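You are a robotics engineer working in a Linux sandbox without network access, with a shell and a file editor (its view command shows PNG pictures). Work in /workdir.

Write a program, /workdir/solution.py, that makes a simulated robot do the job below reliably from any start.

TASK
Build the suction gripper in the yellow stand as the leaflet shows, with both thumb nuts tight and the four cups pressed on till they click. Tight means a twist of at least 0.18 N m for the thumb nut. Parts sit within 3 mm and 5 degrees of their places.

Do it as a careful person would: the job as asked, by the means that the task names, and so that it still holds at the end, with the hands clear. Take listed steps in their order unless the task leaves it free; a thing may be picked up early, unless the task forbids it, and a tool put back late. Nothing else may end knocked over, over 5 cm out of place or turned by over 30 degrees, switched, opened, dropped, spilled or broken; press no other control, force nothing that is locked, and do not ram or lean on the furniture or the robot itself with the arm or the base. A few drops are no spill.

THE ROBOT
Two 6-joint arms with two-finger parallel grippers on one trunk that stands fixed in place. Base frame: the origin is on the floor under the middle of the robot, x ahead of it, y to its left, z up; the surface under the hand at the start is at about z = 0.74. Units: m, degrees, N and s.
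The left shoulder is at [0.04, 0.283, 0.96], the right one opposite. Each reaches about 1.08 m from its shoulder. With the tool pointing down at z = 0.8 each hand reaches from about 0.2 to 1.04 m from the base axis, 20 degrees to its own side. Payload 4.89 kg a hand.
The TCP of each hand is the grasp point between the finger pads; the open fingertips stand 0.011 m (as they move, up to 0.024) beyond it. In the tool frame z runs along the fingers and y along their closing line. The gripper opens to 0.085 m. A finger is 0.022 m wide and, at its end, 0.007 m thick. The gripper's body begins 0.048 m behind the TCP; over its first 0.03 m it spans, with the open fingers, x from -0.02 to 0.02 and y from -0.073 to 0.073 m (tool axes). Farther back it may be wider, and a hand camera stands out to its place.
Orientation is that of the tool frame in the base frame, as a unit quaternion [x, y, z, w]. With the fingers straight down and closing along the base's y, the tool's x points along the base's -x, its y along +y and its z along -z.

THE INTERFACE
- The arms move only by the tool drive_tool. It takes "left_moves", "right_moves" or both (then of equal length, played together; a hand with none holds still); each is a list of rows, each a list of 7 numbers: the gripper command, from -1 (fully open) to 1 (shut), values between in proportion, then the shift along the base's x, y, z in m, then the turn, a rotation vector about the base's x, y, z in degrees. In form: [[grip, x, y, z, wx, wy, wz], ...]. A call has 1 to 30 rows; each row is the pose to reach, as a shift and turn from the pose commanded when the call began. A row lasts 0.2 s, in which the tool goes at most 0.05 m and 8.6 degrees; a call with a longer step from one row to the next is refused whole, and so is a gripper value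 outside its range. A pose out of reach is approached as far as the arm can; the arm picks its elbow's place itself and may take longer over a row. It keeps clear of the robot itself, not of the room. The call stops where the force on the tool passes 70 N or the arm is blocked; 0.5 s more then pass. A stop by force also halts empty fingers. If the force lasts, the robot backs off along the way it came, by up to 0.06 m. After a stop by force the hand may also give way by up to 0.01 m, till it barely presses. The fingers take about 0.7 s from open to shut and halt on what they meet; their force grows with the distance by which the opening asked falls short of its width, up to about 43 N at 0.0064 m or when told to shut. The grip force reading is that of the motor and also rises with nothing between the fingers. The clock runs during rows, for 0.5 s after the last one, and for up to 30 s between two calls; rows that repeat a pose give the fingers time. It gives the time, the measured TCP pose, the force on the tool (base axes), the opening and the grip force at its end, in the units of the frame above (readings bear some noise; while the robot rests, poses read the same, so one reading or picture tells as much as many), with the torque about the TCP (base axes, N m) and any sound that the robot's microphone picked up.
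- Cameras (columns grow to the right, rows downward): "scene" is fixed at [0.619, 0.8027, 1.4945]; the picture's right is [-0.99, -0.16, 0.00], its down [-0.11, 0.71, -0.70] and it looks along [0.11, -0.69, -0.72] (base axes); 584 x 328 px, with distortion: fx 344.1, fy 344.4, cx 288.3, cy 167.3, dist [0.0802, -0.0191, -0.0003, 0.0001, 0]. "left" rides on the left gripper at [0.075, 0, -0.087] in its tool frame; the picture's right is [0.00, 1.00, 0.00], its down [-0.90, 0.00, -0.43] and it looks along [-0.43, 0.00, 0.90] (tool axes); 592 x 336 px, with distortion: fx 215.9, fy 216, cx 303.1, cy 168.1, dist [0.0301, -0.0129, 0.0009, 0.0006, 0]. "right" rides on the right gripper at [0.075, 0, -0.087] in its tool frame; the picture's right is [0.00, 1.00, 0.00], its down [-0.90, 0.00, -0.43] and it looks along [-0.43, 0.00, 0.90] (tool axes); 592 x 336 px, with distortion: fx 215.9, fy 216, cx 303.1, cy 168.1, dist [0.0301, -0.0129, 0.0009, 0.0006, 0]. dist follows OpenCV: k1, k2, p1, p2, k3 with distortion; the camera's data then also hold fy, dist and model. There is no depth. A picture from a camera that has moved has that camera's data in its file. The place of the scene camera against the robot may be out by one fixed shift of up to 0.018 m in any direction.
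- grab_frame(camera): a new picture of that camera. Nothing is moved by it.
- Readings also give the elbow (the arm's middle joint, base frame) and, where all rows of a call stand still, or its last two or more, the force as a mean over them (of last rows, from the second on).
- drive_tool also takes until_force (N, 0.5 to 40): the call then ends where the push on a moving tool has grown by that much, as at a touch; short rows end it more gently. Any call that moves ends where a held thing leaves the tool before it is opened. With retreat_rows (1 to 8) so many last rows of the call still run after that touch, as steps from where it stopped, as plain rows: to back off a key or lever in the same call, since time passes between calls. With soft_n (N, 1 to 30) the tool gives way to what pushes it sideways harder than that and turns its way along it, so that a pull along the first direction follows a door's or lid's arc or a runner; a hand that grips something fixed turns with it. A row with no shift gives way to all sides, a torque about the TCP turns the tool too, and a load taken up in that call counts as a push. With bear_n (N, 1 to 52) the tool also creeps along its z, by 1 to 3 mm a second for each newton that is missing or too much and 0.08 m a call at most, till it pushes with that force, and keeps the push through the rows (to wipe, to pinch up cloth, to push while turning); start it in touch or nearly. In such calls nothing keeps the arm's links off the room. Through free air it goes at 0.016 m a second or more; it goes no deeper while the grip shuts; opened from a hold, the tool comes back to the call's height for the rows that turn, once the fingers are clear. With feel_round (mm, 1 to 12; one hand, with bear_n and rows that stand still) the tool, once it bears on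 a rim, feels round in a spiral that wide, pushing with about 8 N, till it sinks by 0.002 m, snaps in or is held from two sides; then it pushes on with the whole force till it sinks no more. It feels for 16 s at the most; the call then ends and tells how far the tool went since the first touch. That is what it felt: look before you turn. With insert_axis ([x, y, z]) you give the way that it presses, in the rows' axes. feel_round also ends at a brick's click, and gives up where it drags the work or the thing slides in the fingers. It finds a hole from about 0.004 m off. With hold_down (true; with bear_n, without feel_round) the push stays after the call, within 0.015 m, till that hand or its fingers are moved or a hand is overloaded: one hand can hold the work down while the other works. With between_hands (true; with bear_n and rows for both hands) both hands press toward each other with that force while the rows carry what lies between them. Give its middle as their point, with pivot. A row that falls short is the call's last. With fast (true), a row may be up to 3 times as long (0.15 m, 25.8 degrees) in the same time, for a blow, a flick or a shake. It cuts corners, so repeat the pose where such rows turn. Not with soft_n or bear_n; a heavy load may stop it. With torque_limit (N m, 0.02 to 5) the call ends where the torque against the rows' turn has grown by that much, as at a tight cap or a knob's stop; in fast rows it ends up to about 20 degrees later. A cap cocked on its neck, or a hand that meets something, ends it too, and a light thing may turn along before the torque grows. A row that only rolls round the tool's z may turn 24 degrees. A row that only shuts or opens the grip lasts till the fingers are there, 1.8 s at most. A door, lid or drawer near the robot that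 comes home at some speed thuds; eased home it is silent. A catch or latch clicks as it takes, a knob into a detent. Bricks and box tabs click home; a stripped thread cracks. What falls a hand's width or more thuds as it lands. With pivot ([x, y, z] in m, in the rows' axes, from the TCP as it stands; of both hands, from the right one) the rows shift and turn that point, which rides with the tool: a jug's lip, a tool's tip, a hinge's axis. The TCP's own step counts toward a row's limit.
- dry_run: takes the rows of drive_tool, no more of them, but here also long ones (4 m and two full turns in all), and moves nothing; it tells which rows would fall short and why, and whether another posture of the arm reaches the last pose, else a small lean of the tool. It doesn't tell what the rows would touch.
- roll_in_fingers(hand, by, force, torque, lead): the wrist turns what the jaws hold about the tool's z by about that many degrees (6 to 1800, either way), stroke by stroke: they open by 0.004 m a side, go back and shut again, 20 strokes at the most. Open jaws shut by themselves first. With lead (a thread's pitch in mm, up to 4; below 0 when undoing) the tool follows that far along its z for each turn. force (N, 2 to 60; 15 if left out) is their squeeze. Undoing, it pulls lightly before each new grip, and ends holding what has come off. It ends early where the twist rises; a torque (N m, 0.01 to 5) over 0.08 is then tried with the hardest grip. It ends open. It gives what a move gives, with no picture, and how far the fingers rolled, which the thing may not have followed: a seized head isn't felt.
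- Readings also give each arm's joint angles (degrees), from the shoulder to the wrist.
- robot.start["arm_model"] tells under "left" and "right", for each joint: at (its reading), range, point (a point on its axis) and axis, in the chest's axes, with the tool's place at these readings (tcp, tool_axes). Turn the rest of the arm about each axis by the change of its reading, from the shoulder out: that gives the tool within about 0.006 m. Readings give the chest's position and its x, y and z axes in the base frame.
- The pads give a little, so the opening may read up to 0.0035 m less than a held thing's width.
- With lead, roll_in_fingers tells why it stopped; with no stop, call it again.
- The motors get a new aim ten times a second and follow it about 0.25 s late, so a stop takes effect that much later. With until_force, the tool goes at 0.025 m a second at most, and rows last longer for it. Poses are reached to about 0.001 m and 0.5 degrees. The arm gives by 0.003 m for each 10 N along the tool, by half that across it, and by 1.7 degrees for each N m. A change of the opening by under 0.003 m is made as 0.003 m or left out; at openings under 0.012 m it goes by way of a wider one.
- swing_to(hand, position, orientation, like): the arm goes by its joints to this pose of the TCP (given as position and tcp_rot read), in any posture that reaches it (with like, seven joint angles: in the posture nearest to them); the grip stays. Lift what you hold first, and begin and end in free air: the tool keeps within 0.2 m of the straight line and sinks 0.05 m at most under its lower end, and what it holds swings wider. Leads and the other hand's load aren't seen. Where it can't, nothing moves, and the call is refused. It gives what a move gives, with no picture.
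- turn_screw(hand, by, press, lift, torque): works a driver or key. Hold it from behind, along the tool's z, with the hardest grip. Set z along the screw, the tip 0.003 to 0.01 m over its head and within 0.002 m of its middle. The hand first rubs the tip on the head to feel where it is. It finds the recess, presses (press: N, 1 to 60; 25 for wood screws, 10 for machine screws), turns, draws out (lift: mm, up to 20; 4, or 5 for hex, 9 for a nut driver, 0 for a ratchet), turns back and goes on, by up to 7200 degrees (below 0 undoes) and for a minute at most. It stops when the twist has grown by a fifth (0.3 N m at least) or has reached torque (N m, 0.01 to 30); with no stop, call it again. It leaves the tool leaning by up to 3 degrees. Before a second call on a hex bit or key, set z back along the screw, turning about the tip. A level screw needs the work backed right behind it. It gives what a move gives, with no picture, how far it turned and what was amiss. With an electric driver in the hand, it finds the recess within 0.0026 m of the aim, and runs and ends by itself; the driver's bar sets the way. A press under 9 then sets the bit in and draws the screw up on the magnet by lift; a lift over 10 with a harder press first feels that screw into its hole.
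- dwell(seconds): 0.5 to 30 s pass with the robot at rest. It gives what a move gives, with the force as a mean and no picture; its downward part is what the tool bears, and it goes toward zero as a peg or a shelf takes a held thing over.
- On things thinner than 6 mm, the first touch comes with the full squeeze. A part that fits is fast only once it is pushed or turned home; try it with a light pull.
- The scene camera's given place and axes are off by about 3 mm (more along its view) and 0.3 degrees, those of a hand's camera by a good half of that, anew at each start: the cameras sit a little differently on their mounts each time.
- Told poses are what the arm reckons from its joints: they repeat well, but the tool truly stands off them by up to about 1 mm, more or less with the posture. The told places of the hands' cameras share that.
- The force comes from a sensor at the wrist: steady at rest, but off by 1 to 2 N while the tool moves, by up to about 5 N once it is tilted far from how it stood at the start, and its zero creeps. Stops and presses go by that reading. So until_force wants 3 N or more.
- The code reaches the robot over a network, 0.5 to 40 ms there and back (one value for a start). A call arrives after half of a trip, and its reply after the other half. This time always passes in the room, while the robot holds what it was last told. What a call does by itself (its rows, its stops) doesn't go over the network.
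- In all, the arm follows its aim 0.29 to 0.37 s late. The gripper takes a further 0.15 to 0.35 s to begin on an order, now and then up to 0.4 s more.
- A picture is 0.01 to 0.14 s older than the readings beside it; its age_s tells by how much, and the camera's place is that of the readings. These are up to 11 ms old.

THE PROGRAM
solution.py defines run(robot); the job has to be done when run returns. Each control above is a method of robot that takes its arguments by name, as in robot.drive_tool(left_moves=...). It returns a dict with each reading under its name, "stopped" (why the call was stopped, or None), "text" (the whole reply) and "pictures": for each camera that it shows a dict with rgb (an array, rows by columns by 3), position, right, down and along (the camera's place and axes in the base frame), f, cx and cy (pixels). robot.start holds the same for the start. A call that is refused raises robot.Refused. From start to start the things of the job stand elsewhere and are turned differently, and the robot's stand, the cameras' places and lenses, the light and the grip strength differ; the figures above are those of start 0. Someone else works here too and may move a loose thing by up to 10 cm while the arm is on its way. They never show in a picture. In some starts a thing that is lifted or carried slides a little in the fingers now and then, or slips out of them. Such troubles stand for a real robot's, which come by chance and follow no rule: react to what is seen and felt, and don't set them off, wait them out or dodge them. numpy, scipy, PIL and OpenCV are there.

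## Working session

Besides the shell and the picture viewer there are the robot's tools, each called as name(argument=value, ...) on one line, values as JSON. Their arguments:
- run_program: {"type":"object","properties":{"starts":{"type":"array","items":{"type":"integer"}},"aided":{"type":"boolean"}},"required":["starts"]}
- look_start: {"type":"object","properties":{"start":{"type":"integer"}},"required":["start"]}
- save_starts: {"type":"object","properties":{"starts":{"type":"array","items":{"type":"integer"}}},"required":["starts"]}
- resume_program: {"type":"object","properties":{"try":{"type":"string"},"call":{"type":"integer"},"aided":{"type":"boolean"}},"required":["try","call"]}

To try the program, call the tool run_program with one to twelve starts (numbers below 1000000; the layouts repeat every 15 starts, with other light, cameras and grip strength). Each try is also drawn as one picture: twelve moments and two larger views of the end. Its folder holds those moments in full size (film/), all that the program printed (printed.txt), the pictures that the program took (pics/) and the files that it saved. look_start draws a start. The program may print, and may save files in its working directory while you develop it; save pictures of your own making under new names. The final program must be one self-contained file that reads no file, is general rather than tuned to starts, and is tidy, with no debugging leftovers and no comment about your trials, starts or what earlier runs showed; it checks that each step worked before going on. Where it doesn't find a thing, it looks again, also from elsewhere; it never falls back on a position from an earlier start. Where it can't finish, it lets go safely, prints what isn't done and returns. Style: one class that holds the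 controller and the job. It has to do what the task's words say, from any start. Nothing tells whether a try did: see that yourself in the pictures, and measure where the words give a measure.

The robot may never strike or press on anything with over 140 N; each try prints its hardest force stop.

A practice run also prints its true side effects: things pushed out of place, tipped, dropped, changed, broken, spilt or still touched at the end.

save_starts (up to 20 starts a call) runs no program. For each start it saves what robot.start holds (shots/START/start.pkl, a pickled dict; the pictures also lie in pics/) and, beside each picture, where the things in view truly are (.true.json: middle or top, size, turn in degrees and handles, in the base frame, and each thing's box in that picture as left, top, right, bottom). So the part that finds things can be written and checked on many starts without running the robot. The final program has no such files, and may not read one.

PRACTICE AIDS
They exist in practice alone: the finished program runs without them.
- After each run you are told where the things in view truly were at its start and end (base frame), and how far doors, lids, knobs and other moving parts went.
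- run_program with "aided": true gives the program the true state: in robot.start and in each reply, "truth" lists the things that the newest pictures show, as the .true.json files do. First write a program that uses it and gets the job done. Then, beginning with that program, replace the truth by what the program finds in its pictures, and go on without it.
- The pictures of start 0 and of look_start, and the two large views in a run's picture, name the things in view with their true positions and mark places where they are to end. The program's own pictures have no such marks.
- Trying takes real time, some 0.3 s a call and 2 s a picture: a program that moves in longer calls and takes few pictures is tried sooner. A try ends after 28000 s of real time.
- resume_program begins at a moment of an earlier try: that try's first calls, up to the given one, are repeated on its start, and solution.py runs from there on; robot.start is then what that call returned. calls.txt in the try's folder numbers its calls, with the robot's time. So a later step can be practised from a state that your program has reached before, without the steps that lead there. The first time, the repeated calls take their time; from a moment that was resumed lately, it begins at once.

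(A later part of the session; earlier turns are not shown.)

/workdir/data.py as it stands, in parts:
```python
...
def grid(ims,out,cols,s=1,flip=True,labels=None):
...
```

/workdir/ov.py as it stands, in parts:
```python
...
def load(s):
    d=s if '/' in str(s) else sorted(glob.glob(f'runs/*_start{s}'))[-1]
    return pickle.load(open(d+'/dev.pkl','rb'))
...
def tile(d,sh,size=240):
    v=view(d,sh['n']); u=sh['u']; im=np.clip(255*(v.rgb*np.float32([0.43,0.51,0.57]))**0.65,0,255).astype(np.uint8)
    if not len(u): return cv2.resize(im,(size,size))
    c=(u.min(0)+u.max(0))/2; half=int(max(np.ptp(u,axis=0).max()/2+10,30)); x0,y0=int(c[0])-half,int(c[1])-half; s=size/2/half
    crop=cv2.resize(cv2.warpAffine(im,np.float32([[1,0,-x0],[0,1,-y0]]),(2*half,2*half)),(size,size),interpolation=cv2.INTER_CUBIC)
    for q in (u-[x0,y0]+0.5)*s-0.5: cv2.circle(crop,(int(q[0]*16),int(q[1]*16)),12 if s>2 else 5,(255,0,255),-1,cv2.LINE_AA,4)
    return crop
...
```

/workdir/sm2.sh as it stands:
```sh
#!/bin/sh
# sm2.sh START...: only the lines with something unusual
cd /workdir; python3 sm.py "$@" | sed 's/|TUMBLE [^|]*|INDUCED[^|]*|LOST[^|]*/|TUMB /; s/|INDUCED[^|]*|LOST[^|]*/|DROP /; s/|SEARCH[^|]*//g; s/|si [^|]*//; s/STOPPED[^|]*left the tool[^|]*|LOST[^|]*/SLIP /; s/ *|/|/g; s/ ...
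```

run_program(starts=[312,313,314,315,316,317,318,319,320,321])

```text
start 312: the program ran to its end; ended at 2175 s after 910 calls; force stops 0; side effects: none; picture: runs/047_start312/film.png
truly, at the start (base frame, m): ejector housing middle [0.956, 0.303, 0.777], turned 121.0 degrees; ejector cartridge middle [1.028, -0.36, 0.759], turned -16.0 degrees; ejector cartridge middle [1.032, -0.186, 0.759], turned 128.0 degrees; silencer middle [0.775, -0.247, 0.759], turned 119.0 degrees; gasket middle [0.832, 0.298, 0.756], turned -86.0 degrees; cup bar middle [0.695, 0.202, 0.756], turned 103.0 degrees; bronze strainer middle [0.86, 0.032, 0.758], turned -75.0 degrees; bronze strainer middle [0.713, -0.198, 0.75], turned 163.0 degrees; bronze strainer middle [1.043, -0.279, 0.75], turned -134.0 degrees; bronze strainer middle [0.794, 0.042, 0.75], turned 148.0 degrees; thumb nut middle [0.807, 0.427, 0.753], turned -141.0 degrees; thumb nut middle [0.737, 0.037, 0.753], turned 71.0 degrees; bellows cup middle [0.714, -0.087, 0.76], turned -114.0 degrees; bellows cup middle [0.995, 0.033, 0.76], turned -118.0 degrees; bellows cup middle [0.734, -0.334, 0.76], turned -114.0 degrees; bellows cup middle [0.64, -0.323, 0.76], turned -49.0 degrees
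truly, at the end (base frame, m): ejector housing middle [0.852, 0.01, 0.794], turned 90.0 degrees; ejector cartridge middle [0.852, -0.024, 0.793], turned 78.0 degrees; ejector cartridge middle [0.852, 0.044, 0.793], turned 123.0 degrees; silencer middle [0.853, 0.01, 0.793], turned 121.0 degrees; gasket middle [0.854, 0.01, 0.799], turned -90.0 degrees; cup bar middle [0.677, 0.083, 0.756], turned 102.0 degrees; bronze strainer middle [0.919, 0.21, 0.75], turned -74.0 degrees; bronze strainer middle [0.713, -0.198, 0.75], turned 163.0 degrees; bronze strainer middle [1.043, -0.279, 0.75], turned -134.0 degrees; bronze strainer middle [0.794, 0.042, 0.75], turned 148.0 degrees; thumb nut middle [0.807, 0.427, 0.753], turned -141.0 degrees; thumb nut middle [0.76, -0.15, 0.753], turned 71.0 degrees; bellows cup middle [0.714, -0.087, 0.76], turned -114.0 degrees; bellows cup middle [0.995, 0.033, 0.76], turned -118.0 degrees; bellows cup middle [0.734, -0.334, 0.76], turned -114.0 degrees; bellows cup middle [0.64, -0.323, 0.76], turned -49.0 degrees
Stopped: the cup bar won't go home
Not done: 1 x cup bar
Not done: 2 x thumb nut
Not done: 4 x strainer
Not done: 4 x cup

start 313: the program ran to its end; ended at 1066 s after 452 calls; force stops 0; side effects: none; picture: runs/047_start313/film.png
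truly, at the start (base frame, m): ejector housing middle [0.701, 0.261, 0.777], turned 97.0 degrees; ejector cartridge middle [1.002, -0.273, 0.759], turned 1.0 degrees; ejector cartridge middle [0.948, -0.286, 0.759], turned 62.0 degrees; silencer middle [0.73, 0.066, 0.759], turned 125.0 degrees; gasket middle [0.845, 0.346, 0.756], turned -78.0 degrees; cup bar middle [0.961, 0.07, 0.756], turned -101.0 degrees; bronze strainer middle [0.747, -0.005, 0.75], turned 153.0 degrees; bronze strainer middle [0.799, -0.059, 0.75], turned 123.0 degrees; bronze strainer middle [0.813, -0.268, 0.75], turned 7.0 degrees; bronze strainer middle [0.861, -0.293, 0.75], turned 110.0 degrees; thumb nut middle [0.717, 0.387, 0.753], turned -86.0 degrees; thumb nut middle [0.854, 0.486, 0.753], turned 123.0 degrees; bellows cup middle [0.671, 0.115, 0.76], turned -132.0 degrees; bellows cup middle [0.664, -0.071, 0.76], turned 90.0 degrees; bellows cup middle [0.734, -0.063, 0.76], turned 64.0 degrees; bellows cup middle [0.994, -0.21, 0.76], turned -79.0 degrees
truly, at the end (base frame, m): ejector housing middle [0.85, 0.109, 0.789], turned 90.0 degrees; gasket middle [0.85, 0.109, 0.794], turned -90.0 degrees; cup bar middle [0.85, 0.11, 0.812], turned -90.0 degrees; bronze strainer middle [0.85, 0.143, 0.83], turned 123.0 degrees; bronze strainer middle [0.85, 0.076, 0.83], turned 82.0 degrees; bronze strainer middle [0.849, 0.007, 0.83], turned -161.0 degrees; thumb nut middle [0.85, 0.041, 0.827], turned -130.0 degrees; thumb nut middle [0.85, 0.177, 0.827], turned 95.0 degrees; bellows cup middle [0.85, 0.212, 0.839], turned -147.0 degrees; bellows cup middle [0.849, 0.076, 0.839], turned -5.0 degrees; bellows cup middle [0.85, 0.144, 0.839], turned 17.0 degrees; bellows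 cup middle [0.849, 0.008, 0.839], turned -35.0 degrees; orange plug middle [0.695, 0.702, 0.747], turned 171.0 degrees; gasket rest middle [0.844, 0.346, 0.747], turned -78.0 degrees; black plug middle [0.765, 0.697, 0.747], turned 171.0 degrees; green plug middle [0.66, 0.772, 0.747], turned 171.0 degrees

start 314: the program ran to its end; ended at 984 s after 395 calls; force stops 0; side effects: none; picture: runs/047_start314/film.png
truly, at the start (base frame, m): ejector housing middle [0.931, 0.251, 0.777], turned 119.0 degrees; ejector cartridge middle [0.776, -0.223, 0.759], turned 25.0 degrees; ejector cartridge middle [0.78, 0.172, 0.759], turned 148.0 degrees; silencer middle [0.951, 0.111, 0.759], turned -141.0 degrees; gasket middle [0.756, 0.404, 0.756], turned -116.0 degrees; cup bar middle [0.717, 0.172, 0.756], turned -91.0 degrees; bronze strainer middle [0.776, -0.14, 0.75], turned 75.0 degrees; bronze strainer middle [0.977, -0.214, 0.75], turned -159.0 degrees; bronze strainer middle [0.855, 0.101, 0.758], turned 102.0 degrees; bronze strainer middle [0.656, -0.167, 0.75], turned -129.0 degrees; thumb nut middle [0.659, 0.106, 0.753], turned -91.0 degrees; thumb nut middle [0.655, 0.316, 0.753], turned -140.0 degrees; bellows cup middle [0.717, -0.036, 0.76], turned 21.0 degrees; bellows cup middle [0.954, 0.025, 0.76], turned -137.0 degrees; bellows cup middle [0.8, -0.038, 0.76], turned -13.0 degrees; bellows cup middle [0.786, -0.295, 0.76], turned -103.0 degrees
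truly, at the end (base frame, m): ejector housing middle [0.85, 0.11, 0.789], turned 90.0 degrees; gasket middle [0.85, 0.111, 0.794], turned -89.0 degrees; cup bar middle [0.85, 0.11, 0.812], turned -90.0 degrees; bronze strainer middle [0.85, 0.144, 0.83], turned 16.0 degrees; bronze strainer middle [0.85, 0.008, 0.83], turned -83.0 degrees; bronze strainer middle [0.85, 0.076, 0.83], turned -143.0 degrees; thumb nut middle [0.85, 0.042, 0.827], turned -122.0 degrees; thumb nut middle [0.85, 0.178, 0.827], turned -167.0 degrees; bellows cup middle [0.85, 0.144, 0.839], turned 9.0 degrees; bellows cup middle [0.85, 0.212, 0.839], turned -129.0 degrees; bellows cup middle [0.85, 0.076, 0.839], turned 33.0 degrees; bellows cup middle [0.851, 0.008, 0.839], turned -14.0 degrees; gasket rest middle [0.756, 0.403, 0.747], turned -116.0 degrees; orange plug middle [0.695, 0.703, 0.747], turned 171.0 degrees; black plug middle [0.765, 0.698, 0.747], turned 171.0 degrees; green plug middle [0.66, 0.773, 0.747], turned 171.0 degrees

start 315: the program ran to its end; ended at 922 s after 369 calls; force stops 0; side effects: none; picture: runs/047_start315/film.png
truly, at the start (base frame, m): ejector housing middle [0.906, 0.318, 0.777], turned 86.0 degrees; ejector cartridge middle [0.963, 0.034, 0.759], turned 144.0 degrees; ejector cartridge middle [0.721, -0.079, 0.759], turned 118.0 degrees; silencer middle [0.987, -0.103, 0.759], turned -165.0 degrees; gasket middle [0.783, 0.418, 0.756], turned -96.0 degrees; cup bar middle [0.717, 0.091, 0.756], turned 89.0 degrees; bronze strainer middle [0.789, -0.291, 0.75], turned 144.0 degrees; bronze strainer middle [0.939, 0.159, 0.75], turned 27.0 degrees; bronze strainer middle [0.679, -0.147, 0.75], turned 10.0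 degrees; bronze strainer middle [0.867, -0.044, 0.75], turned 15.0 degrees; thumb nut middle [0.904, 0.486, 0.753], turned -138.0 degrees; thumb nut middle [1.008, 0.217, 0.753], turned 132.0 degrees; bellows cup middle [0.638, 0.125, 0.76], turned 144.0 degrees; bellows cup middle [0.656, -0.066, 0.76], turned -85.0 degrees; bellows cup middle [0.787, -0.083, 0.76], turned 50.0 degrees; bellows cup middle [0.764, -0.188, 0.76], turned -42.0 degrees
truly, at the end (base frame, m): ejector housing middle [0.85, 0.11, 0.789], turned 90.0 degrees; gasket middle [0.85, 0.109, 0.794], turned -91.0 degrees; cup bar middle [0.85, 0.11, 0.812], turned 89.0 degrees; bronze strainer middle [0.85, 0.008, 0.83], turned -138.0 degrees; bronze strainer middle [0.85, 0.075, 0.83], turned 9.0 degrees; thumb nut middle [0.85, 0.178, 0.827], turned -164.0 degrees; thumb nut middle [0.85, 0.042, 0.827], turned 96.0 degrees; bellows cup middle [0.852, 0.212, 0.839], turned 125.0 degrees; bellows cup middle [0.851, 0.144, 0.839], turned -92.0 degrees; bellows cup middle [0.85, 0.076, 0.839], turned 3.0 degrees; bellows cup middle [0.849, 0.008, 0.839], turned -77.0 degrees; gasket rest middle [0.783, 0.418, 0.747], turned -96.0 degrees; medium green post middle [0.865, -0.642, 0.782], turned -90.0 degrees

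start 316: the program ran to its end; ended at 1290 s after 528 calls; force stops 0; side effects: none; picture: runs/047_start316/film.png
truly, at the start (base frame, m): ejector housing middle [0.916, 0.337, 0.777], turned 105.0 degrees; ejector cartridge middle [0.69, -0.36, 0.759], turned 7.0 degrees; ejector cartridge middle [0.895, -0.241, 0.764], turned -2.0 degrees; silencer middle [0.732, -0.133, 0.759], turned 72.0 degrees; gasket middle [0.766, 0.291, 0.756], turned -111.0 degrees; cup bar middle [0.668, 0.1, 0.756], turned -89.0 degrees; bronze strainer middle [0.88, 0.202, 0.75], turned -56.0 degrees; bronze strainer middle [0.867, 0.066, 0.758], turned -33.0 degrees; bronze strainer middle [0.934, -0.069, 0.75], turned 147.0 degrees; bronze strainer middle [0.987, -0.145, 0.75], turned 87.0 degrees; thumb nut middle [0.676, 0.302, 0.753], turned -131.0 degrees; thumb nut middle [0.996, 0.125, 0.753], turned 133.0 degrees; bellows cup middle [0.715, -0.289, 0.76], turned -24.0 degrees; bellows cup middle [0.68, -0.102, 0.76], turned -176.0 degrees; bellows cup middle [1.0, -0.051, 0.76], turned 98.0 degrees; bellows cup middle [0.675, -0.228, 0.76], turned 178.0 degrees
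truly, at the end (base frame, m): ejector housing middle [0.85, 0.059, 0.789], turned 90.0 degrees; gasket middle [0.85, 0.06, 0.794], turned -90.0 degrees; cup bar middle [0.85, 0.06, 0.812], turned -90.0 degrees; bronze strainer middle [0.85, 0.094, 0.83], turned -26.0 degrees; bronze strainer middle [0.85, 0.026, 0.83], turned -138.0 degrees; bronze strainer middle [0.849, -0.043, 0.83], turned 162.0 degrees; thumb nut middle [0.85, 0.127, 0.827], turned -158.0 degrees; thumb nut middle [0.85, -0.009, 0.827], turned 105.0 degrees; bellows cup middle [0.849, -0.042, 0.839], turned 37.0 degrees; bellows cup middle [0.85, 0.094, 0.839], turned -177.0 degrees; bellows cup middle [0.851, 0.162, 0.839], turned 67.0 degrees; bellows cup middle [0.85, 0.026, 0.839], turned 175.0 degrees; gasket rest middle [0.766, 0.291, 0.747], turned -111.0 degrees

start 317: the program ran to its end; ended at 923 s after 362 calls; force stops 0; side effects: none; picture: runs/047_start317/film.png
truly, at the start (base frame, m): ejector housing middle [0.948, 0.313, 0.777], turned -74.0 degrees; ejector cartridge middle [0.692, -0.26, 0.759], turned -122.0 degrees; ejector cartridge middle [0.797, -0.244, 0.759], turned 44.0 degrees; silencer middle [1.013, -0.002, 0.759], turned -12.0 degrees; gasket middle [0.808, 0.263, 0.756], turned -99.0 degrees; cup bar middle [0.713, 0.042, 0.756], turned -90.0 degrees; bronze strainer middle [0.944, 0.033, 0.75], turned -40.0 degrees; bronze strainer middle [1.042, -0.291, 0.75], turned -93.0 degrees; bronze strainer middle [0.765, -0.079, 0.75], turned -51.0 degrees; bronze strainer middle [0.915, -0.148, 0.75], turned -104.0 degrees; thumb nut middle [0.669, 0.272, 0.753], turned 6.0 degrees; thumb nut middle [0.724, 0.201, 0.753],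 turned 23.0 degrees; bellows cup middle [0.78, -0.39, 0.76], turned 55.0 degrees; bellows cup middle [0.775, 0.0, 0.76], turned 87.0 degrees; bellows cup middle [0.641, 0.055, 0.76], turned -176.0 degrees; bellows cup middle [0.786, -0.185, 0.76], turned 84.0 degrees
truly, at the end (base frame, m): ejector housing middle [0.85, 0.009, 0.789], turned -90.0 degrees; gasket middle [0.85, 0.01, 0.794], turned -91.0 degrees; cup bar middle [0.85, 0.01, 0.812], turned -90.0 degrees; bronze strainer middle [0.85, 0.112, 0.83], turned 35.0 degrees; bronze strainer middle [0.849, -0.092, 0.83], turned 177.0 degrees; bronze strainer middle [0.85, 0.044, 0.83], turned -97.0 degrees; bronze strainer middle [0.849, -0.024, 0.83], turned -104.0 degrees; thumb nut middle [0.85, 0.077, 0.827], turned -21.0 degrees; thumb nut middle [0.85, -0.059, 0.827], turned -8.0 degrees; bellows cup middle [0.849, -0.092, 0.839], turned 129.0 degrees; bellows cup middle [0.85, 0.044, 0.839], turned 15.0 degrees; bellows cup middle [0.85, 0.112, 0.839], turned 161.0 degrees; bellows cup middle [0.85, -0.024, 0.839], turned 145.0 degrees; gasket rest middle [0.808, 0.263, 0.747], turned -99.0 degrees

start 318: the program ran to its end; ended at 958 s after 375 calls; force stops 0; side effects: none; picture: runs/047_start318/film.png
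truly, at the start (base frame, m): ejector housing middle [0.952, 0.283, 0.777], turned 92.0 degrees; ejector cartridge middle [0.778, -0.382, 0.759], turned 139.0 degrees; ejector cartridge middle [0.702, -0.325, 0.759], turned -61.0 degrees; silencer middle [0.77, 0.06, 0.759], turned -70.0 degrees; gasket middle [0.764, 0.305, 0.756], turned -84.0 degrees; cup bar middle [0.692, 0.018, 0.756], turned -81.0 degrees; bronze strainer middle [0.947, -0.066, 0.75], turned 99.0 degrees; bronze strainer middle [0.707, -0.267, 0.75], turned -98.0 degrees; bronze strainer middle [0.844, 0.03, 0.758], turned 120.0 degrees; bronze strainer middle [0.782, -0.245, 0.75], turned 125.0 degrees; thumb nut middle [0.657, 0.299, 0.753], turned -109.0 degrees; thumb nut middle [0.685, 0.193, 0.753], turned -80.0 degrees; bellows cup middle [1.017, -0.221, 0.76], turned -23.0 degrees; bellows cup middle [0.942, -0.126, 0.76], turned 121.0 degrees; bellows cup middle [0.776, -0.183, 0.76], turned 101.0 degrees; bellows cup middle [0.666, -0.209, 0.76], turned 176.0 degrees
truly, at the end (base frame, m): ejector housing middle [0.85, 0.009, 0.789], turned 90.0 degrees; gasket middle [0.851, 0.01, 0.794], turned -90.0 degrees; cup bar middle [0.85, 0.01, 0.812], turned -90.0 degrees; bronze strainer middle [0.85, 0.045, 0.83], turned 113.0 degrees; bronze strainer middle [0.85, -0.091, 0.83], turned -24.0 degrees; bronze strainer middle [0.851, 0.113, 0.83], turned 119.0 degrees; bronze strainer middle [0.85, -0.023, 0.83], turned -175.0 degrees; thumb nut middle [0.85, 0.077, 0.827], turned -138.0 degrees; thumb nut middle [0.85, -0.059, 0.827], turned -109.0 degrees; bellows cup middle [0.85, -0.092, 0.839], turned 23.0 degrees; bellows cup middle [0.851, 0.112, 0.839], turned -177.0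 degrees; bellows cup middle [0.85, 0.044, 0.839], turned 69.0 degrees; bellows cup middle [0.85, -0.024, 0.839], turned -126.0 degrees; orange plug middle [0.695, 0.602, 0.747], turned 171.0 degrees; gasket rest middle [0.764, 0.305, 0.747], turned -84.0 degrees; black plug middle [0.765, 0.597, 0.747], turned 171.0 degrees

start 319: the program ran to its end; ended at 902 s after 344 calls; force stops 0; side effects: none; picture: runs/047_start319/film.png
truly, at the start (base frame, m): ejector housing middle [0.96, 0.437, 0.777], turned 41.0 degrees; ejector cartridge middle [0.959, 0.08, 0.759], turned 87.0 degrees; ejector cartridge middle [0.787, -0.28, 0.759], turned -19.0 degrees; silencer middle [0.652, -0.069, 0.759], turned -143.0 degrees; gasket middle [0.815, 0.325, 0.756], turned -90.0 degrees; cup bar middle [0.739, 0.114, 0.756], turned -83.0 degrees; bronze strainer middle [0.722, -0.318, 0.75], turned -126.0 degrees; bronze strainer middle [0.688, -0.262, 0.75], turned 158.0 degrees; bronze strainer middle [0.724, -0.182, 0.75], turned -100.0 degrees; bronze strainer middle [0.827, -0.352, 0.75], turned -160.0 degrees; thumb nut middle [0.938, 0.201, 0.753], turned 59.0 degrees; thumb nut middle [0.689, 0.34, 0.753], turned 132.0 degrees; bellows cup middle [0.912, 0.097, 0.76], turned -94.0 degrees; bellows cup middle [0.861, -0.09, 0.76], turned -15.0 degrees; bellows cup middle [0.671, -0.182, 0.76], turned 40.0 degrees; bellows cup middle [0.791, -0.128, 0.76], turned 16.0 degrees
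truly, at the end (base frame, m): ejector housing middle [0.85, 0.06, 0.789], turned 90.0 degrees; gasket middle [0.85, 0.06, 0.794], turned -91.0 degrees; cup bar middle [0.85, 0.061, 0.812], turned -90.0 degrees; bronze strainer middle [0.85, 0.027, 0.83], turned -36.0 degrees; bronze strainer middle [0.85, 0.094, 0.83], turned 113.0 degrees; bronze strainer middle [0.849, -0.041, 0.83], turned -70.0 degrees; thumb nut middle [0.85, -0.008, 0.827], turned 27.0 degrees; thumb nut middle [0.85, 0.128, 0.827], turned 104.0 degrees; bellows cup middle [0.85, 0.163, 0.839], turned -169.0 degrees; bellows cup middle [0.85, 0.095, 0.839], turned -47.0 degrees; bellows cup middle [0.849, -0.041, 0.839], turned 101.0 degrees; bellows cup middle [0.849, 0.027, 0.839], turned -19.0 degrees; gasket rest middle [0.816, 0.325, 0.747], turned -90.0 degrees

start 320: the program ran to its end; ended at 928 s after 367 calls; force stops 0; side effects: none; picture: runs/047_start320/film.png
truly, at the start (base frame, m): ejector housing middle [0.957, 0.294, 0.777], turned 13.0 degrees; ejector cartridge middle [0.788, -0.274, 0.759], turned -158.0 degrees; ejector cartridge middle [0.696, -0.39, 0.759], turned -18.0 degrees; silencer middle [0.981, -0.344, 0.759], turned 0.0 degrees; gasket middle [0.794, 0.246, 0.756], turned -74.0 degrees; cup bar middle [0.699, 0.042, 0.756], turned -88.0 degrees; bronze strainer middle [0.763, 0.112, 0.75], turned 129.0 degrees; bronze strainer middle [0.831, -0.146, 0.75], turned -25.0 degrees; bronze strainer middle [0.869, -0.389, 0.75], turned -130.0 degrees; bronze strainer middle [0.753, -0.116, 0.75], turned 77.0 degrees; thumb nut middle [0.658, 0.264, 0.753], turned 106.0 degrees; thumb nut middle [0.905, 0.113, 0.753], turned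 142.0 degrees; bellows cup middle [0.663, -0.247, 0.76], turned 136.0 degrees; bellows cup middle [0.951, -0.118, 0.76], turned -80.0 degrees; bellows cup middle [0.977, -0.047, 0.76], turned -140.0 degrees; bellows cup middle [0.738, -0.301, 0.76], turned 109.0 degrees
truly, at the end (base frame, m): ejector housing middle [0.85, 0.01, 0.789], turned -90.0 degrees; gasket middle [0.85, 0.01, 0.794], turned -90.0 degrees; cup bar middle [0.85, 0.011, 0.812], turned -90.0 degrees; bronze strainer middle [0.85, 0.113, 0.83], turned 128.0 degrees; bronze strainer middle [0.85, 0.044, 0.83], turned 76.0 degrees; thumb nut middle [0.85, 0.078, 0.827], turned 75.0 degrees; thumb nut middle [0.85, -0.058, 0.827], turned 84.0 degrees; bellows cup middle [0.85, -0.023, 0.839], turned -150.0 degrees; bellows cup middle [0.85, 0.045, 0.839], turned -36.0 degrees; bellows cup middle [0.85, 0.113, 0.839], turned -126.0 degrees; bellows cup middle [0.85, -0.091, 0.839], turned 152.0 degrees; orange plug middle [0.695, 0.602, 0.747], turned 171.0 degrees; green plug middle [0.66, 0.672, 0.747], turned 171.0 degrees; black plug middle [0.765, 0.597, 0.747], turned 171.0 degrees; purple plug middle [0.73, 0.667, 0.747], turned 171.0 degrees; gasket rest middle [0.794, 0.246, 0.747], turned -75.0 degrees

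start 321: the program ran to its end; ended at 903 s after 367 calls; force stops 0; side effects: none; picture: runs/047_start321/film.png
truly, at the start (base frame, m): ejector housing middle [0.949, 0.351, 0.777], turned 83.0 degrees; ejector cartridge middle [0.975, -0.261, 0.759], turned 69.0 degrees; ejector cartridge middle [0.747, -0.048, 0.759], turned 168.0 degrees; silencer middle [0.707, -0.196, 0.759], turned 105.0 degrees; gasket middle [0.755, 0.231, 0.756], turned -75.0 degrees; cup bar middle [0.68, 0.002, 0.756], turned -90.0 degrees; bronze strainer middle [0.683, -0.319, 0.75], turned -107.0 degrees; bronze strainer middle [0.86, 0.05, 0.758], turned -11.0 degrees; bronze strainer middle [0.786, -0.257, 0.75], turned 110.0 degrees; bronze strainer middle [0.766, -0.34, 0.75], turned -32.0 degrees; thumb nut middle [0.71, 0.358, 0.753], turned 13.0 degrees; thumb nut middle [1.007, 0.146, 0.753], turned 54.0 degrees; bellows cup middle [0.76, 0.103, 0.76], turned -75.0 degrees; bellows cup middle [0.85, -0.409, 0.76], turned -147.0 degrees; bellows cup middle [0.943, 0.064, 0.76], turned 146.0 degrees; bellows cup middle [0.946, -0.109, 0.76], turned 58.0 degrees
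truly, at the end (base frame, m): ejector housing middle [0.85, 0.01, 0.789], turned -90.0 degrees; gasket middle [0.85, 0.01, 0.794], turned -90.0 degrees; cup bar middle [0.85, 0.01, 0.812], turned -90.0 degrees; bronze strainer middle [0.851, -0.023, 0.83], turned -15.0 degrees; bronze strainer middle [0.849, 0.112, 0.83], turned -115.0 degrees; bronze strainer middle [0.85, 0.044, 0.83], turned 65.0 degrees; bronze strainer middle [0.851, -0.091, 0.83], turned -1.0 degrees; thumb nut middle [0.85, 0.078, 0.827], turned -15.0 degrees; thumb nut middle [0.85, -0.058, 0.827], turned 28.0 degrees; bellows cup middle [0.85, 0.112, 0.839], turned -117.0 degrees; bellows cup middle [0.851, -0.092, 0.839], turned -70.0 degrees; bellows cup middle [0.85, 0.044, 0.839], turned 73.0 degrees; bellows cup middle [0.851, -0.024, 0.839], turned 101.0 degrees; orange plug middle [0.695, 0.603, 0.747], turned 171.0 degrees; black plug middle [0.765, 0.598, 0.747], turned 171.0 degrees; purple plug middle [0.73, 0.668, 0.747], turned 171.0 degrees
```

```bash
cd /workdir; grep -v found runs/047_start312/log.txt | sed 's/(-*[0-9.]* -*[0-9.]* -*[0-9.]*) / /; s/: it sank.*//' | cut -c1-130 | awk '$1<=400' | grep -vE "hover|held|grip " | head -80
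```

```text
   52 spotted strainer 0.63 [1.043 -0.279 0.751] 0.00
   52 PLAN aside strainer stage left 19.8 (0.859 0.032 0.782 -15 0_0)>(0.920 0.210 0.774 -15 0_0)
   70 in hand 0.57 [0.0 0.0 -0.5] [0.0 0.0 0.0]
   76 put down [-0.0 0.1 -0.6]
   78 PLAN housing final left 16.6 (0.954 0.303 0.777 -59 0_7)>(0.849 0.010 0.789 -90 0_7)
   82 sight 0.91 [-0.4 0.4 -0.1] [0.1 -0.0 0.1]
   93 in hand 0.56 [1.8 -0.0 -3.0] [0.2 -3.8 0.3]
  100 pressed [-0.5 -0.5 1.4]  True
  103 sits 0.64 [-0.4 0.9 1.2]
  103 PLAN silencer final right 19.1 (0.775 -0.246 0.791 15 0_0)>(0.850 0.011 0.819 15 0_0)
  111 sight 0.59 [0.3 -0.5 -0.1] [-0.0 -0.0 -0.3]
  123 in hand 0.62 [0.0 0.0 -0.8] [0.0 0.0 0.0]
  129 pressed [-0.1 0.1 -0.9]  True
  132 sits 0.41 [-0.2 -0.1 0.8]
  132 PLAN cartridge stage right 16.6 (1.027 -0.187 0.794 15 25_0)>(0.755 -0.021 0.794 15 25_0)
  144 in hand 0.66 [0.0 0.0 0.6] [0.0 0.0 0.0]
  150 put down [0.0 -0.5 0.4]
  153 PLAN cartridge final left 19.1 (0.760 -0.020 0.791 -90 0_-0)>(0.850 0.044 0.819 -90 0_0)
  161 sight 0.75 [-0.8 1.3 0.2] [0.2 0.0 0.3]
  171 in hand 0.27 [0.0 0.0 0.6] [0.0 0.0 0.0]
  178 pressed [-0.1 -0.8 21.8]  False
  186 FELT [2.4 -2.0 0.3]  True 
  189 sits 0.79 [0.5 -0.1 3.8]
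  189 PLAN cartridge final right 16.0 (1.025 -0.360 0.794 0 20_0)>(0.850 -0.026 0.822 90 20_0)
  196 sight 0.65 [0.8 0.1 -0.1] [-0.0 0.0 -0.1]
  210 in hand 0.56 [0.0 0.0 0.5] [0.0 0.0 0.0]
  215 pressed [0.6 -0.4 0.4]  True
  218 sits 0.72 [-0.1 -0.0 1.1]
  218 PLAN gasket final left 14.5 (0.831 0.298 0.775 -86 0_0)>(0.850 0.012 0.812 -90 0_0)
  226 sight 0.72 [0.0 -0.2 0.3] [-0.2 0.0 0.0]
  237 in hand 0.82 [0.0 -0.0 -0.9] [1.0 0.0 0.2]
  240 pressed [0.1 0.0 34.1]  False
  246 FELT [0.1 -0.9 0.7]  True 
  249 sits 0.37 [1.2 -1.7 12.0]
  249 PLAN cup bar final left 18.7 (0.695 0.203 0.766 -77 0_0)>(0.850 0.012 0.822 -90 0_0)
  250 sight 0.21 [2.6 -1.1 0.1] [0.0 -0.0 1.4]
  263 in hand 0.50 [0.2 0.7 0.4] [0.6 0.0 -0.1]
  266 pressed [-0.0 0.1 24.9]  False
  274 FELT [1.4 -0.4 22.3]  False 
  276 in hand 0.58 [-0.2 -0.2 -0.1] [-7.0 -0.2 0.2]
  282 pressed [-0.2 0.2 35.1]  False
  295 FELT [4.2 0.4 28.4]  False 
  298 in hand 0.61 [0.2 -0.9 -1.1] [-0.1 -0.0 0.1]
  304 put down [0.1 0.6 -0.7]
  307 PLAN cup bar final left 18.6 (0.695 0.202 0.766 -77 0_0)>(0.853 0.010 0.822 -89 0_0)
  310 sight 0.52 [-4.6 0.8 0.2] [0.1 0.0 -1.0]
  322 in hand 0.49 [0.1 0.7 0.6] [0.6 0.0 -0.4]
  329 pressed [0.3 0.1 35.1]  False
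  346 FELT [0.0 1.7 35.2]  False 
  347 in hand 0.49 [-0.0 -0.0 -0.0] [0.4 0.0 -0.1]
  352 pressed [0.3 -0.2 35.3]  False
  369 FELT [0.1 0.8 34.9]  False 
  373 in hand 0.63 [-0.0 -0.6 -0.8] [-0.0 -0.0 0.3]
  379 put down [0.1 0.1 -0.0]
  382 PLAN cup bar drag left 19.5 (0.720 0.093 0.767 -77 0_0)>(0.692 0.103 0.767 -77 0_0)
  394 SEARCH cup bar [0.666 0.214 0.740]
```

```bash
cd /workdir && N=40 W=200 ./sm2.sh 313 314 315 316 317 318 319 320 321; grep -h rolled runs/047_*/log.txt | sed 's/ *[0-9]* rolled //; s/ [0-9.]*$//' | sort | uniq -c
```

```text
047_start313
146 gasket L -90/0_0|hov 0.81|ih 0.81 [0.0 0.1 0.1] [0.3 -0.0 -0.0]|pr [-0.1 -0.2 33.6]|FELT [0.1 0.1 27.9] NO|ih 0.78 [0.1 -0.3 6.2] [0.6 0.0 0.0]|pr [-0.1 0.3 33.5]|FELT [0.1 0.2 7.8]|sits 0.02 [-0.
214 gasket L -90/0_0|hov 0.80|pr [0.0 0.0 34.0]|FELT [-0.7 -0.3 1.1]|sits 0.23 [3.4 1.9 12.0]|sits 0.22 [1.0 0.6 -2.0]|@0.78 [0.850 0.112 0.828] 0.00
271 gasket L -90/0_0|hov 0.80|pr [0.0 0.0 34.0]|FELT [-0.3 -0.3 28.4] NO|ih 0.79 [-0.0 0.3 5.4] [0.6 -0.0 -0.3]|pr [-0.3 0.1 33.6]|FELT [-1.0 -1.7 5.7]|sits 0.73 [-1.5 -2.2 -0.1]
908 cup L -90/0_0|hov 0.93|SLIP|@0.35 [0.796 0.003 0.758] 84
938 cup l -30/46_-0|hov 0.31|ih 0.16 -0.8|pd [0.2 0.1 -1.5]
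959 cup r 105/-60_0|hov 0.64|ih 0.35 -1.0|pd [0.6 0.2 2.2]
047_start314
37 aside stra l 0/0_0|hov 0.73|ih 0.39 0.1|pd [0.7 -0.5 0.3]
162 gasket L 90/0_0|hov 0.76|SLIP|@0.81 [0.759 0.392 0.757] 0.00
205 gasket L 90/0_0|hov 0.75|SLIP|@0.80 [0.757 0.391 0.757] 0.00
047_start315
222 thumb nut L -0/0_0|hov 0.93|SLIP|@0.79 [0.887 0.391 0.754] 0.00
456 thumb nut l 0/20_0|hov 0.75|ih 0.85 -0.1|pd [-0.3 -0.4 -0.2]
047_start316
|@0.40 [0.895 -0.241 0.764] 0.00|@0.60 [0.934 -0.070 0.751] 0.00|@0.60 [0.987 -0.145 0.751] 0.00
105 aside stra l -15/0_0|hov 0.73|ih 0.50 -0.3|pd [0.3 0.3 -0.6]
252 gasket L 90/0_0|hov 0.80|ih 0.78 [0.2 0.1 -0.6] [-0.3 0.0 0.0]|pr [0.4 0.5 33.4]|FELT [0.2 0.3 -0.5]|sits 0.23 [3.5 -1.2 11.6]|sits 0.20 [0.4 0.5 -0.5]|@0.76 [0.849 0.058 0.828] 0.00
321 gasket L -90/0_0|hov 0.79|pr [0.0 0.0 33.7]|FELT [-0.3 0.2 0.1]|sits 0.21 [6.0 1.5 6.0]|sits 0.21 [0.6 0.4 -0.8]|@0.77 [0.849 0.058 0.828] 0.00
378 gasket L -90/0_0|hov 0.78|pr [0.0 0.0 33.8]|FELT [0.0 0.3 0.7]|sits 0.21 [5.4 1.5 8.8]|sits 0.20 [0.2 1.0 -0.0]|@0.77 [0.849 0.058 0.828] 0.00
434 gasket DRAG l -91/0_0|hov 0.76|@0.75 [0.747 0.017 0.742] 0.00
771 thumb nut l -30/20_0|hov 0.77|ih 0.67 -0.2|pd [-0.2 -0.0 0.0]
1127 cup r 30/30_0|hov 0.79|ih 0.35 -0.0|pd [0.1 -0.0 0.2]
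047_start317
68 silencer l -15/35_0|hov 0.00|@0.82 [1.000 -0.065 0.759] 0.00
94 silencer r 15/25_0|hov 0.85|ih 0.77 0.3|pd [-0.0 0.0 0.4]
047_start318
|@0.68 [0.782 -0.246 0.751] 0.00
50 aside stra l -15/0_0|hov 0.76|ih 0.50 -0.0|pd [-0.1 0.1 0.1]
047_start319
804 cup R 75/10_0|hov 0.00|@0.91 [0.762 -0.087 0.760] 0.00
047_start320
|@0.67 [0.763 0.112 0.751] 0.00|@0.72 [0.752 -0.116 0.751] 0.00
448 thumb nut l -0/0_0|hov 0.00|@0.64 [0.939 0.045 0.754] 0.00
467 thumb nut l -15/15_0|hov 0.64|ih 0.41 0.5|pd [0.2 0.5 0.7]
047_start321
37 aside stra l -0/0_0|hov 0.51|ih 0.53 0.0|pd [0.3 -0.2 0.1]
436 thumb nut l -15/20_0|hov 0.72|ih 0.44 0.3|pd [-0.3 0.1 0.4]
802 cup L 76/-10_0|hov 0.77|ih 0.31 -0.0|pr [-0.0 -0.3 7.7]|sits 0.74 [0.2 -0.2 1.3]|pr [0.740 0.186 0.822]|STOPPED  1 (left hand): the held thing left the tool; the commanded po
     36 1800 0.20 None
     18 1800 0.20 the twist at the wrist rose to the torque asked for
      2 25 0.20 the twist at the wrist rose to the torque asked for
      2 25 0.30 None
     16 25 0.30 the twist at the wrist rose to the torque asked for
```

```bash
cd /workdir && cat > t48.py <<'E'
from ov import *
T=[];L=[]
for s in (306,308,313,316,312,302):
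    d=load(s); S=d['shots']; i=next(i for i,x in enumerate(S) if x['kind']=='gasket' and x['tag']=='hover')
    sh=next(x for x in S[:i][::-1] if x['tag']=='sight'); T.append(tile(d,sh,480)); L.append('%d sight'%s)
grid(T,'pics/a.png',3,flip=False,labels=L)
E
python3 t48.py; grep -E "PLAN gasket" runs/047_start316/log.txt | head -1; grep -E " 2(4[89]|5[0-3])\.[0-9]" runs/047_start316/calls.txt
```

```text
  252 PLAN gasket final left 14.4 (0.766 0.290 0.774 69 0_0)>(0.849 0.060 0.812 90 0_0)
140 249.1 s drive_tool
141 250.4 s drive_tool
142 251.9 s drive_tool
143 251.9 s grab_frame
```

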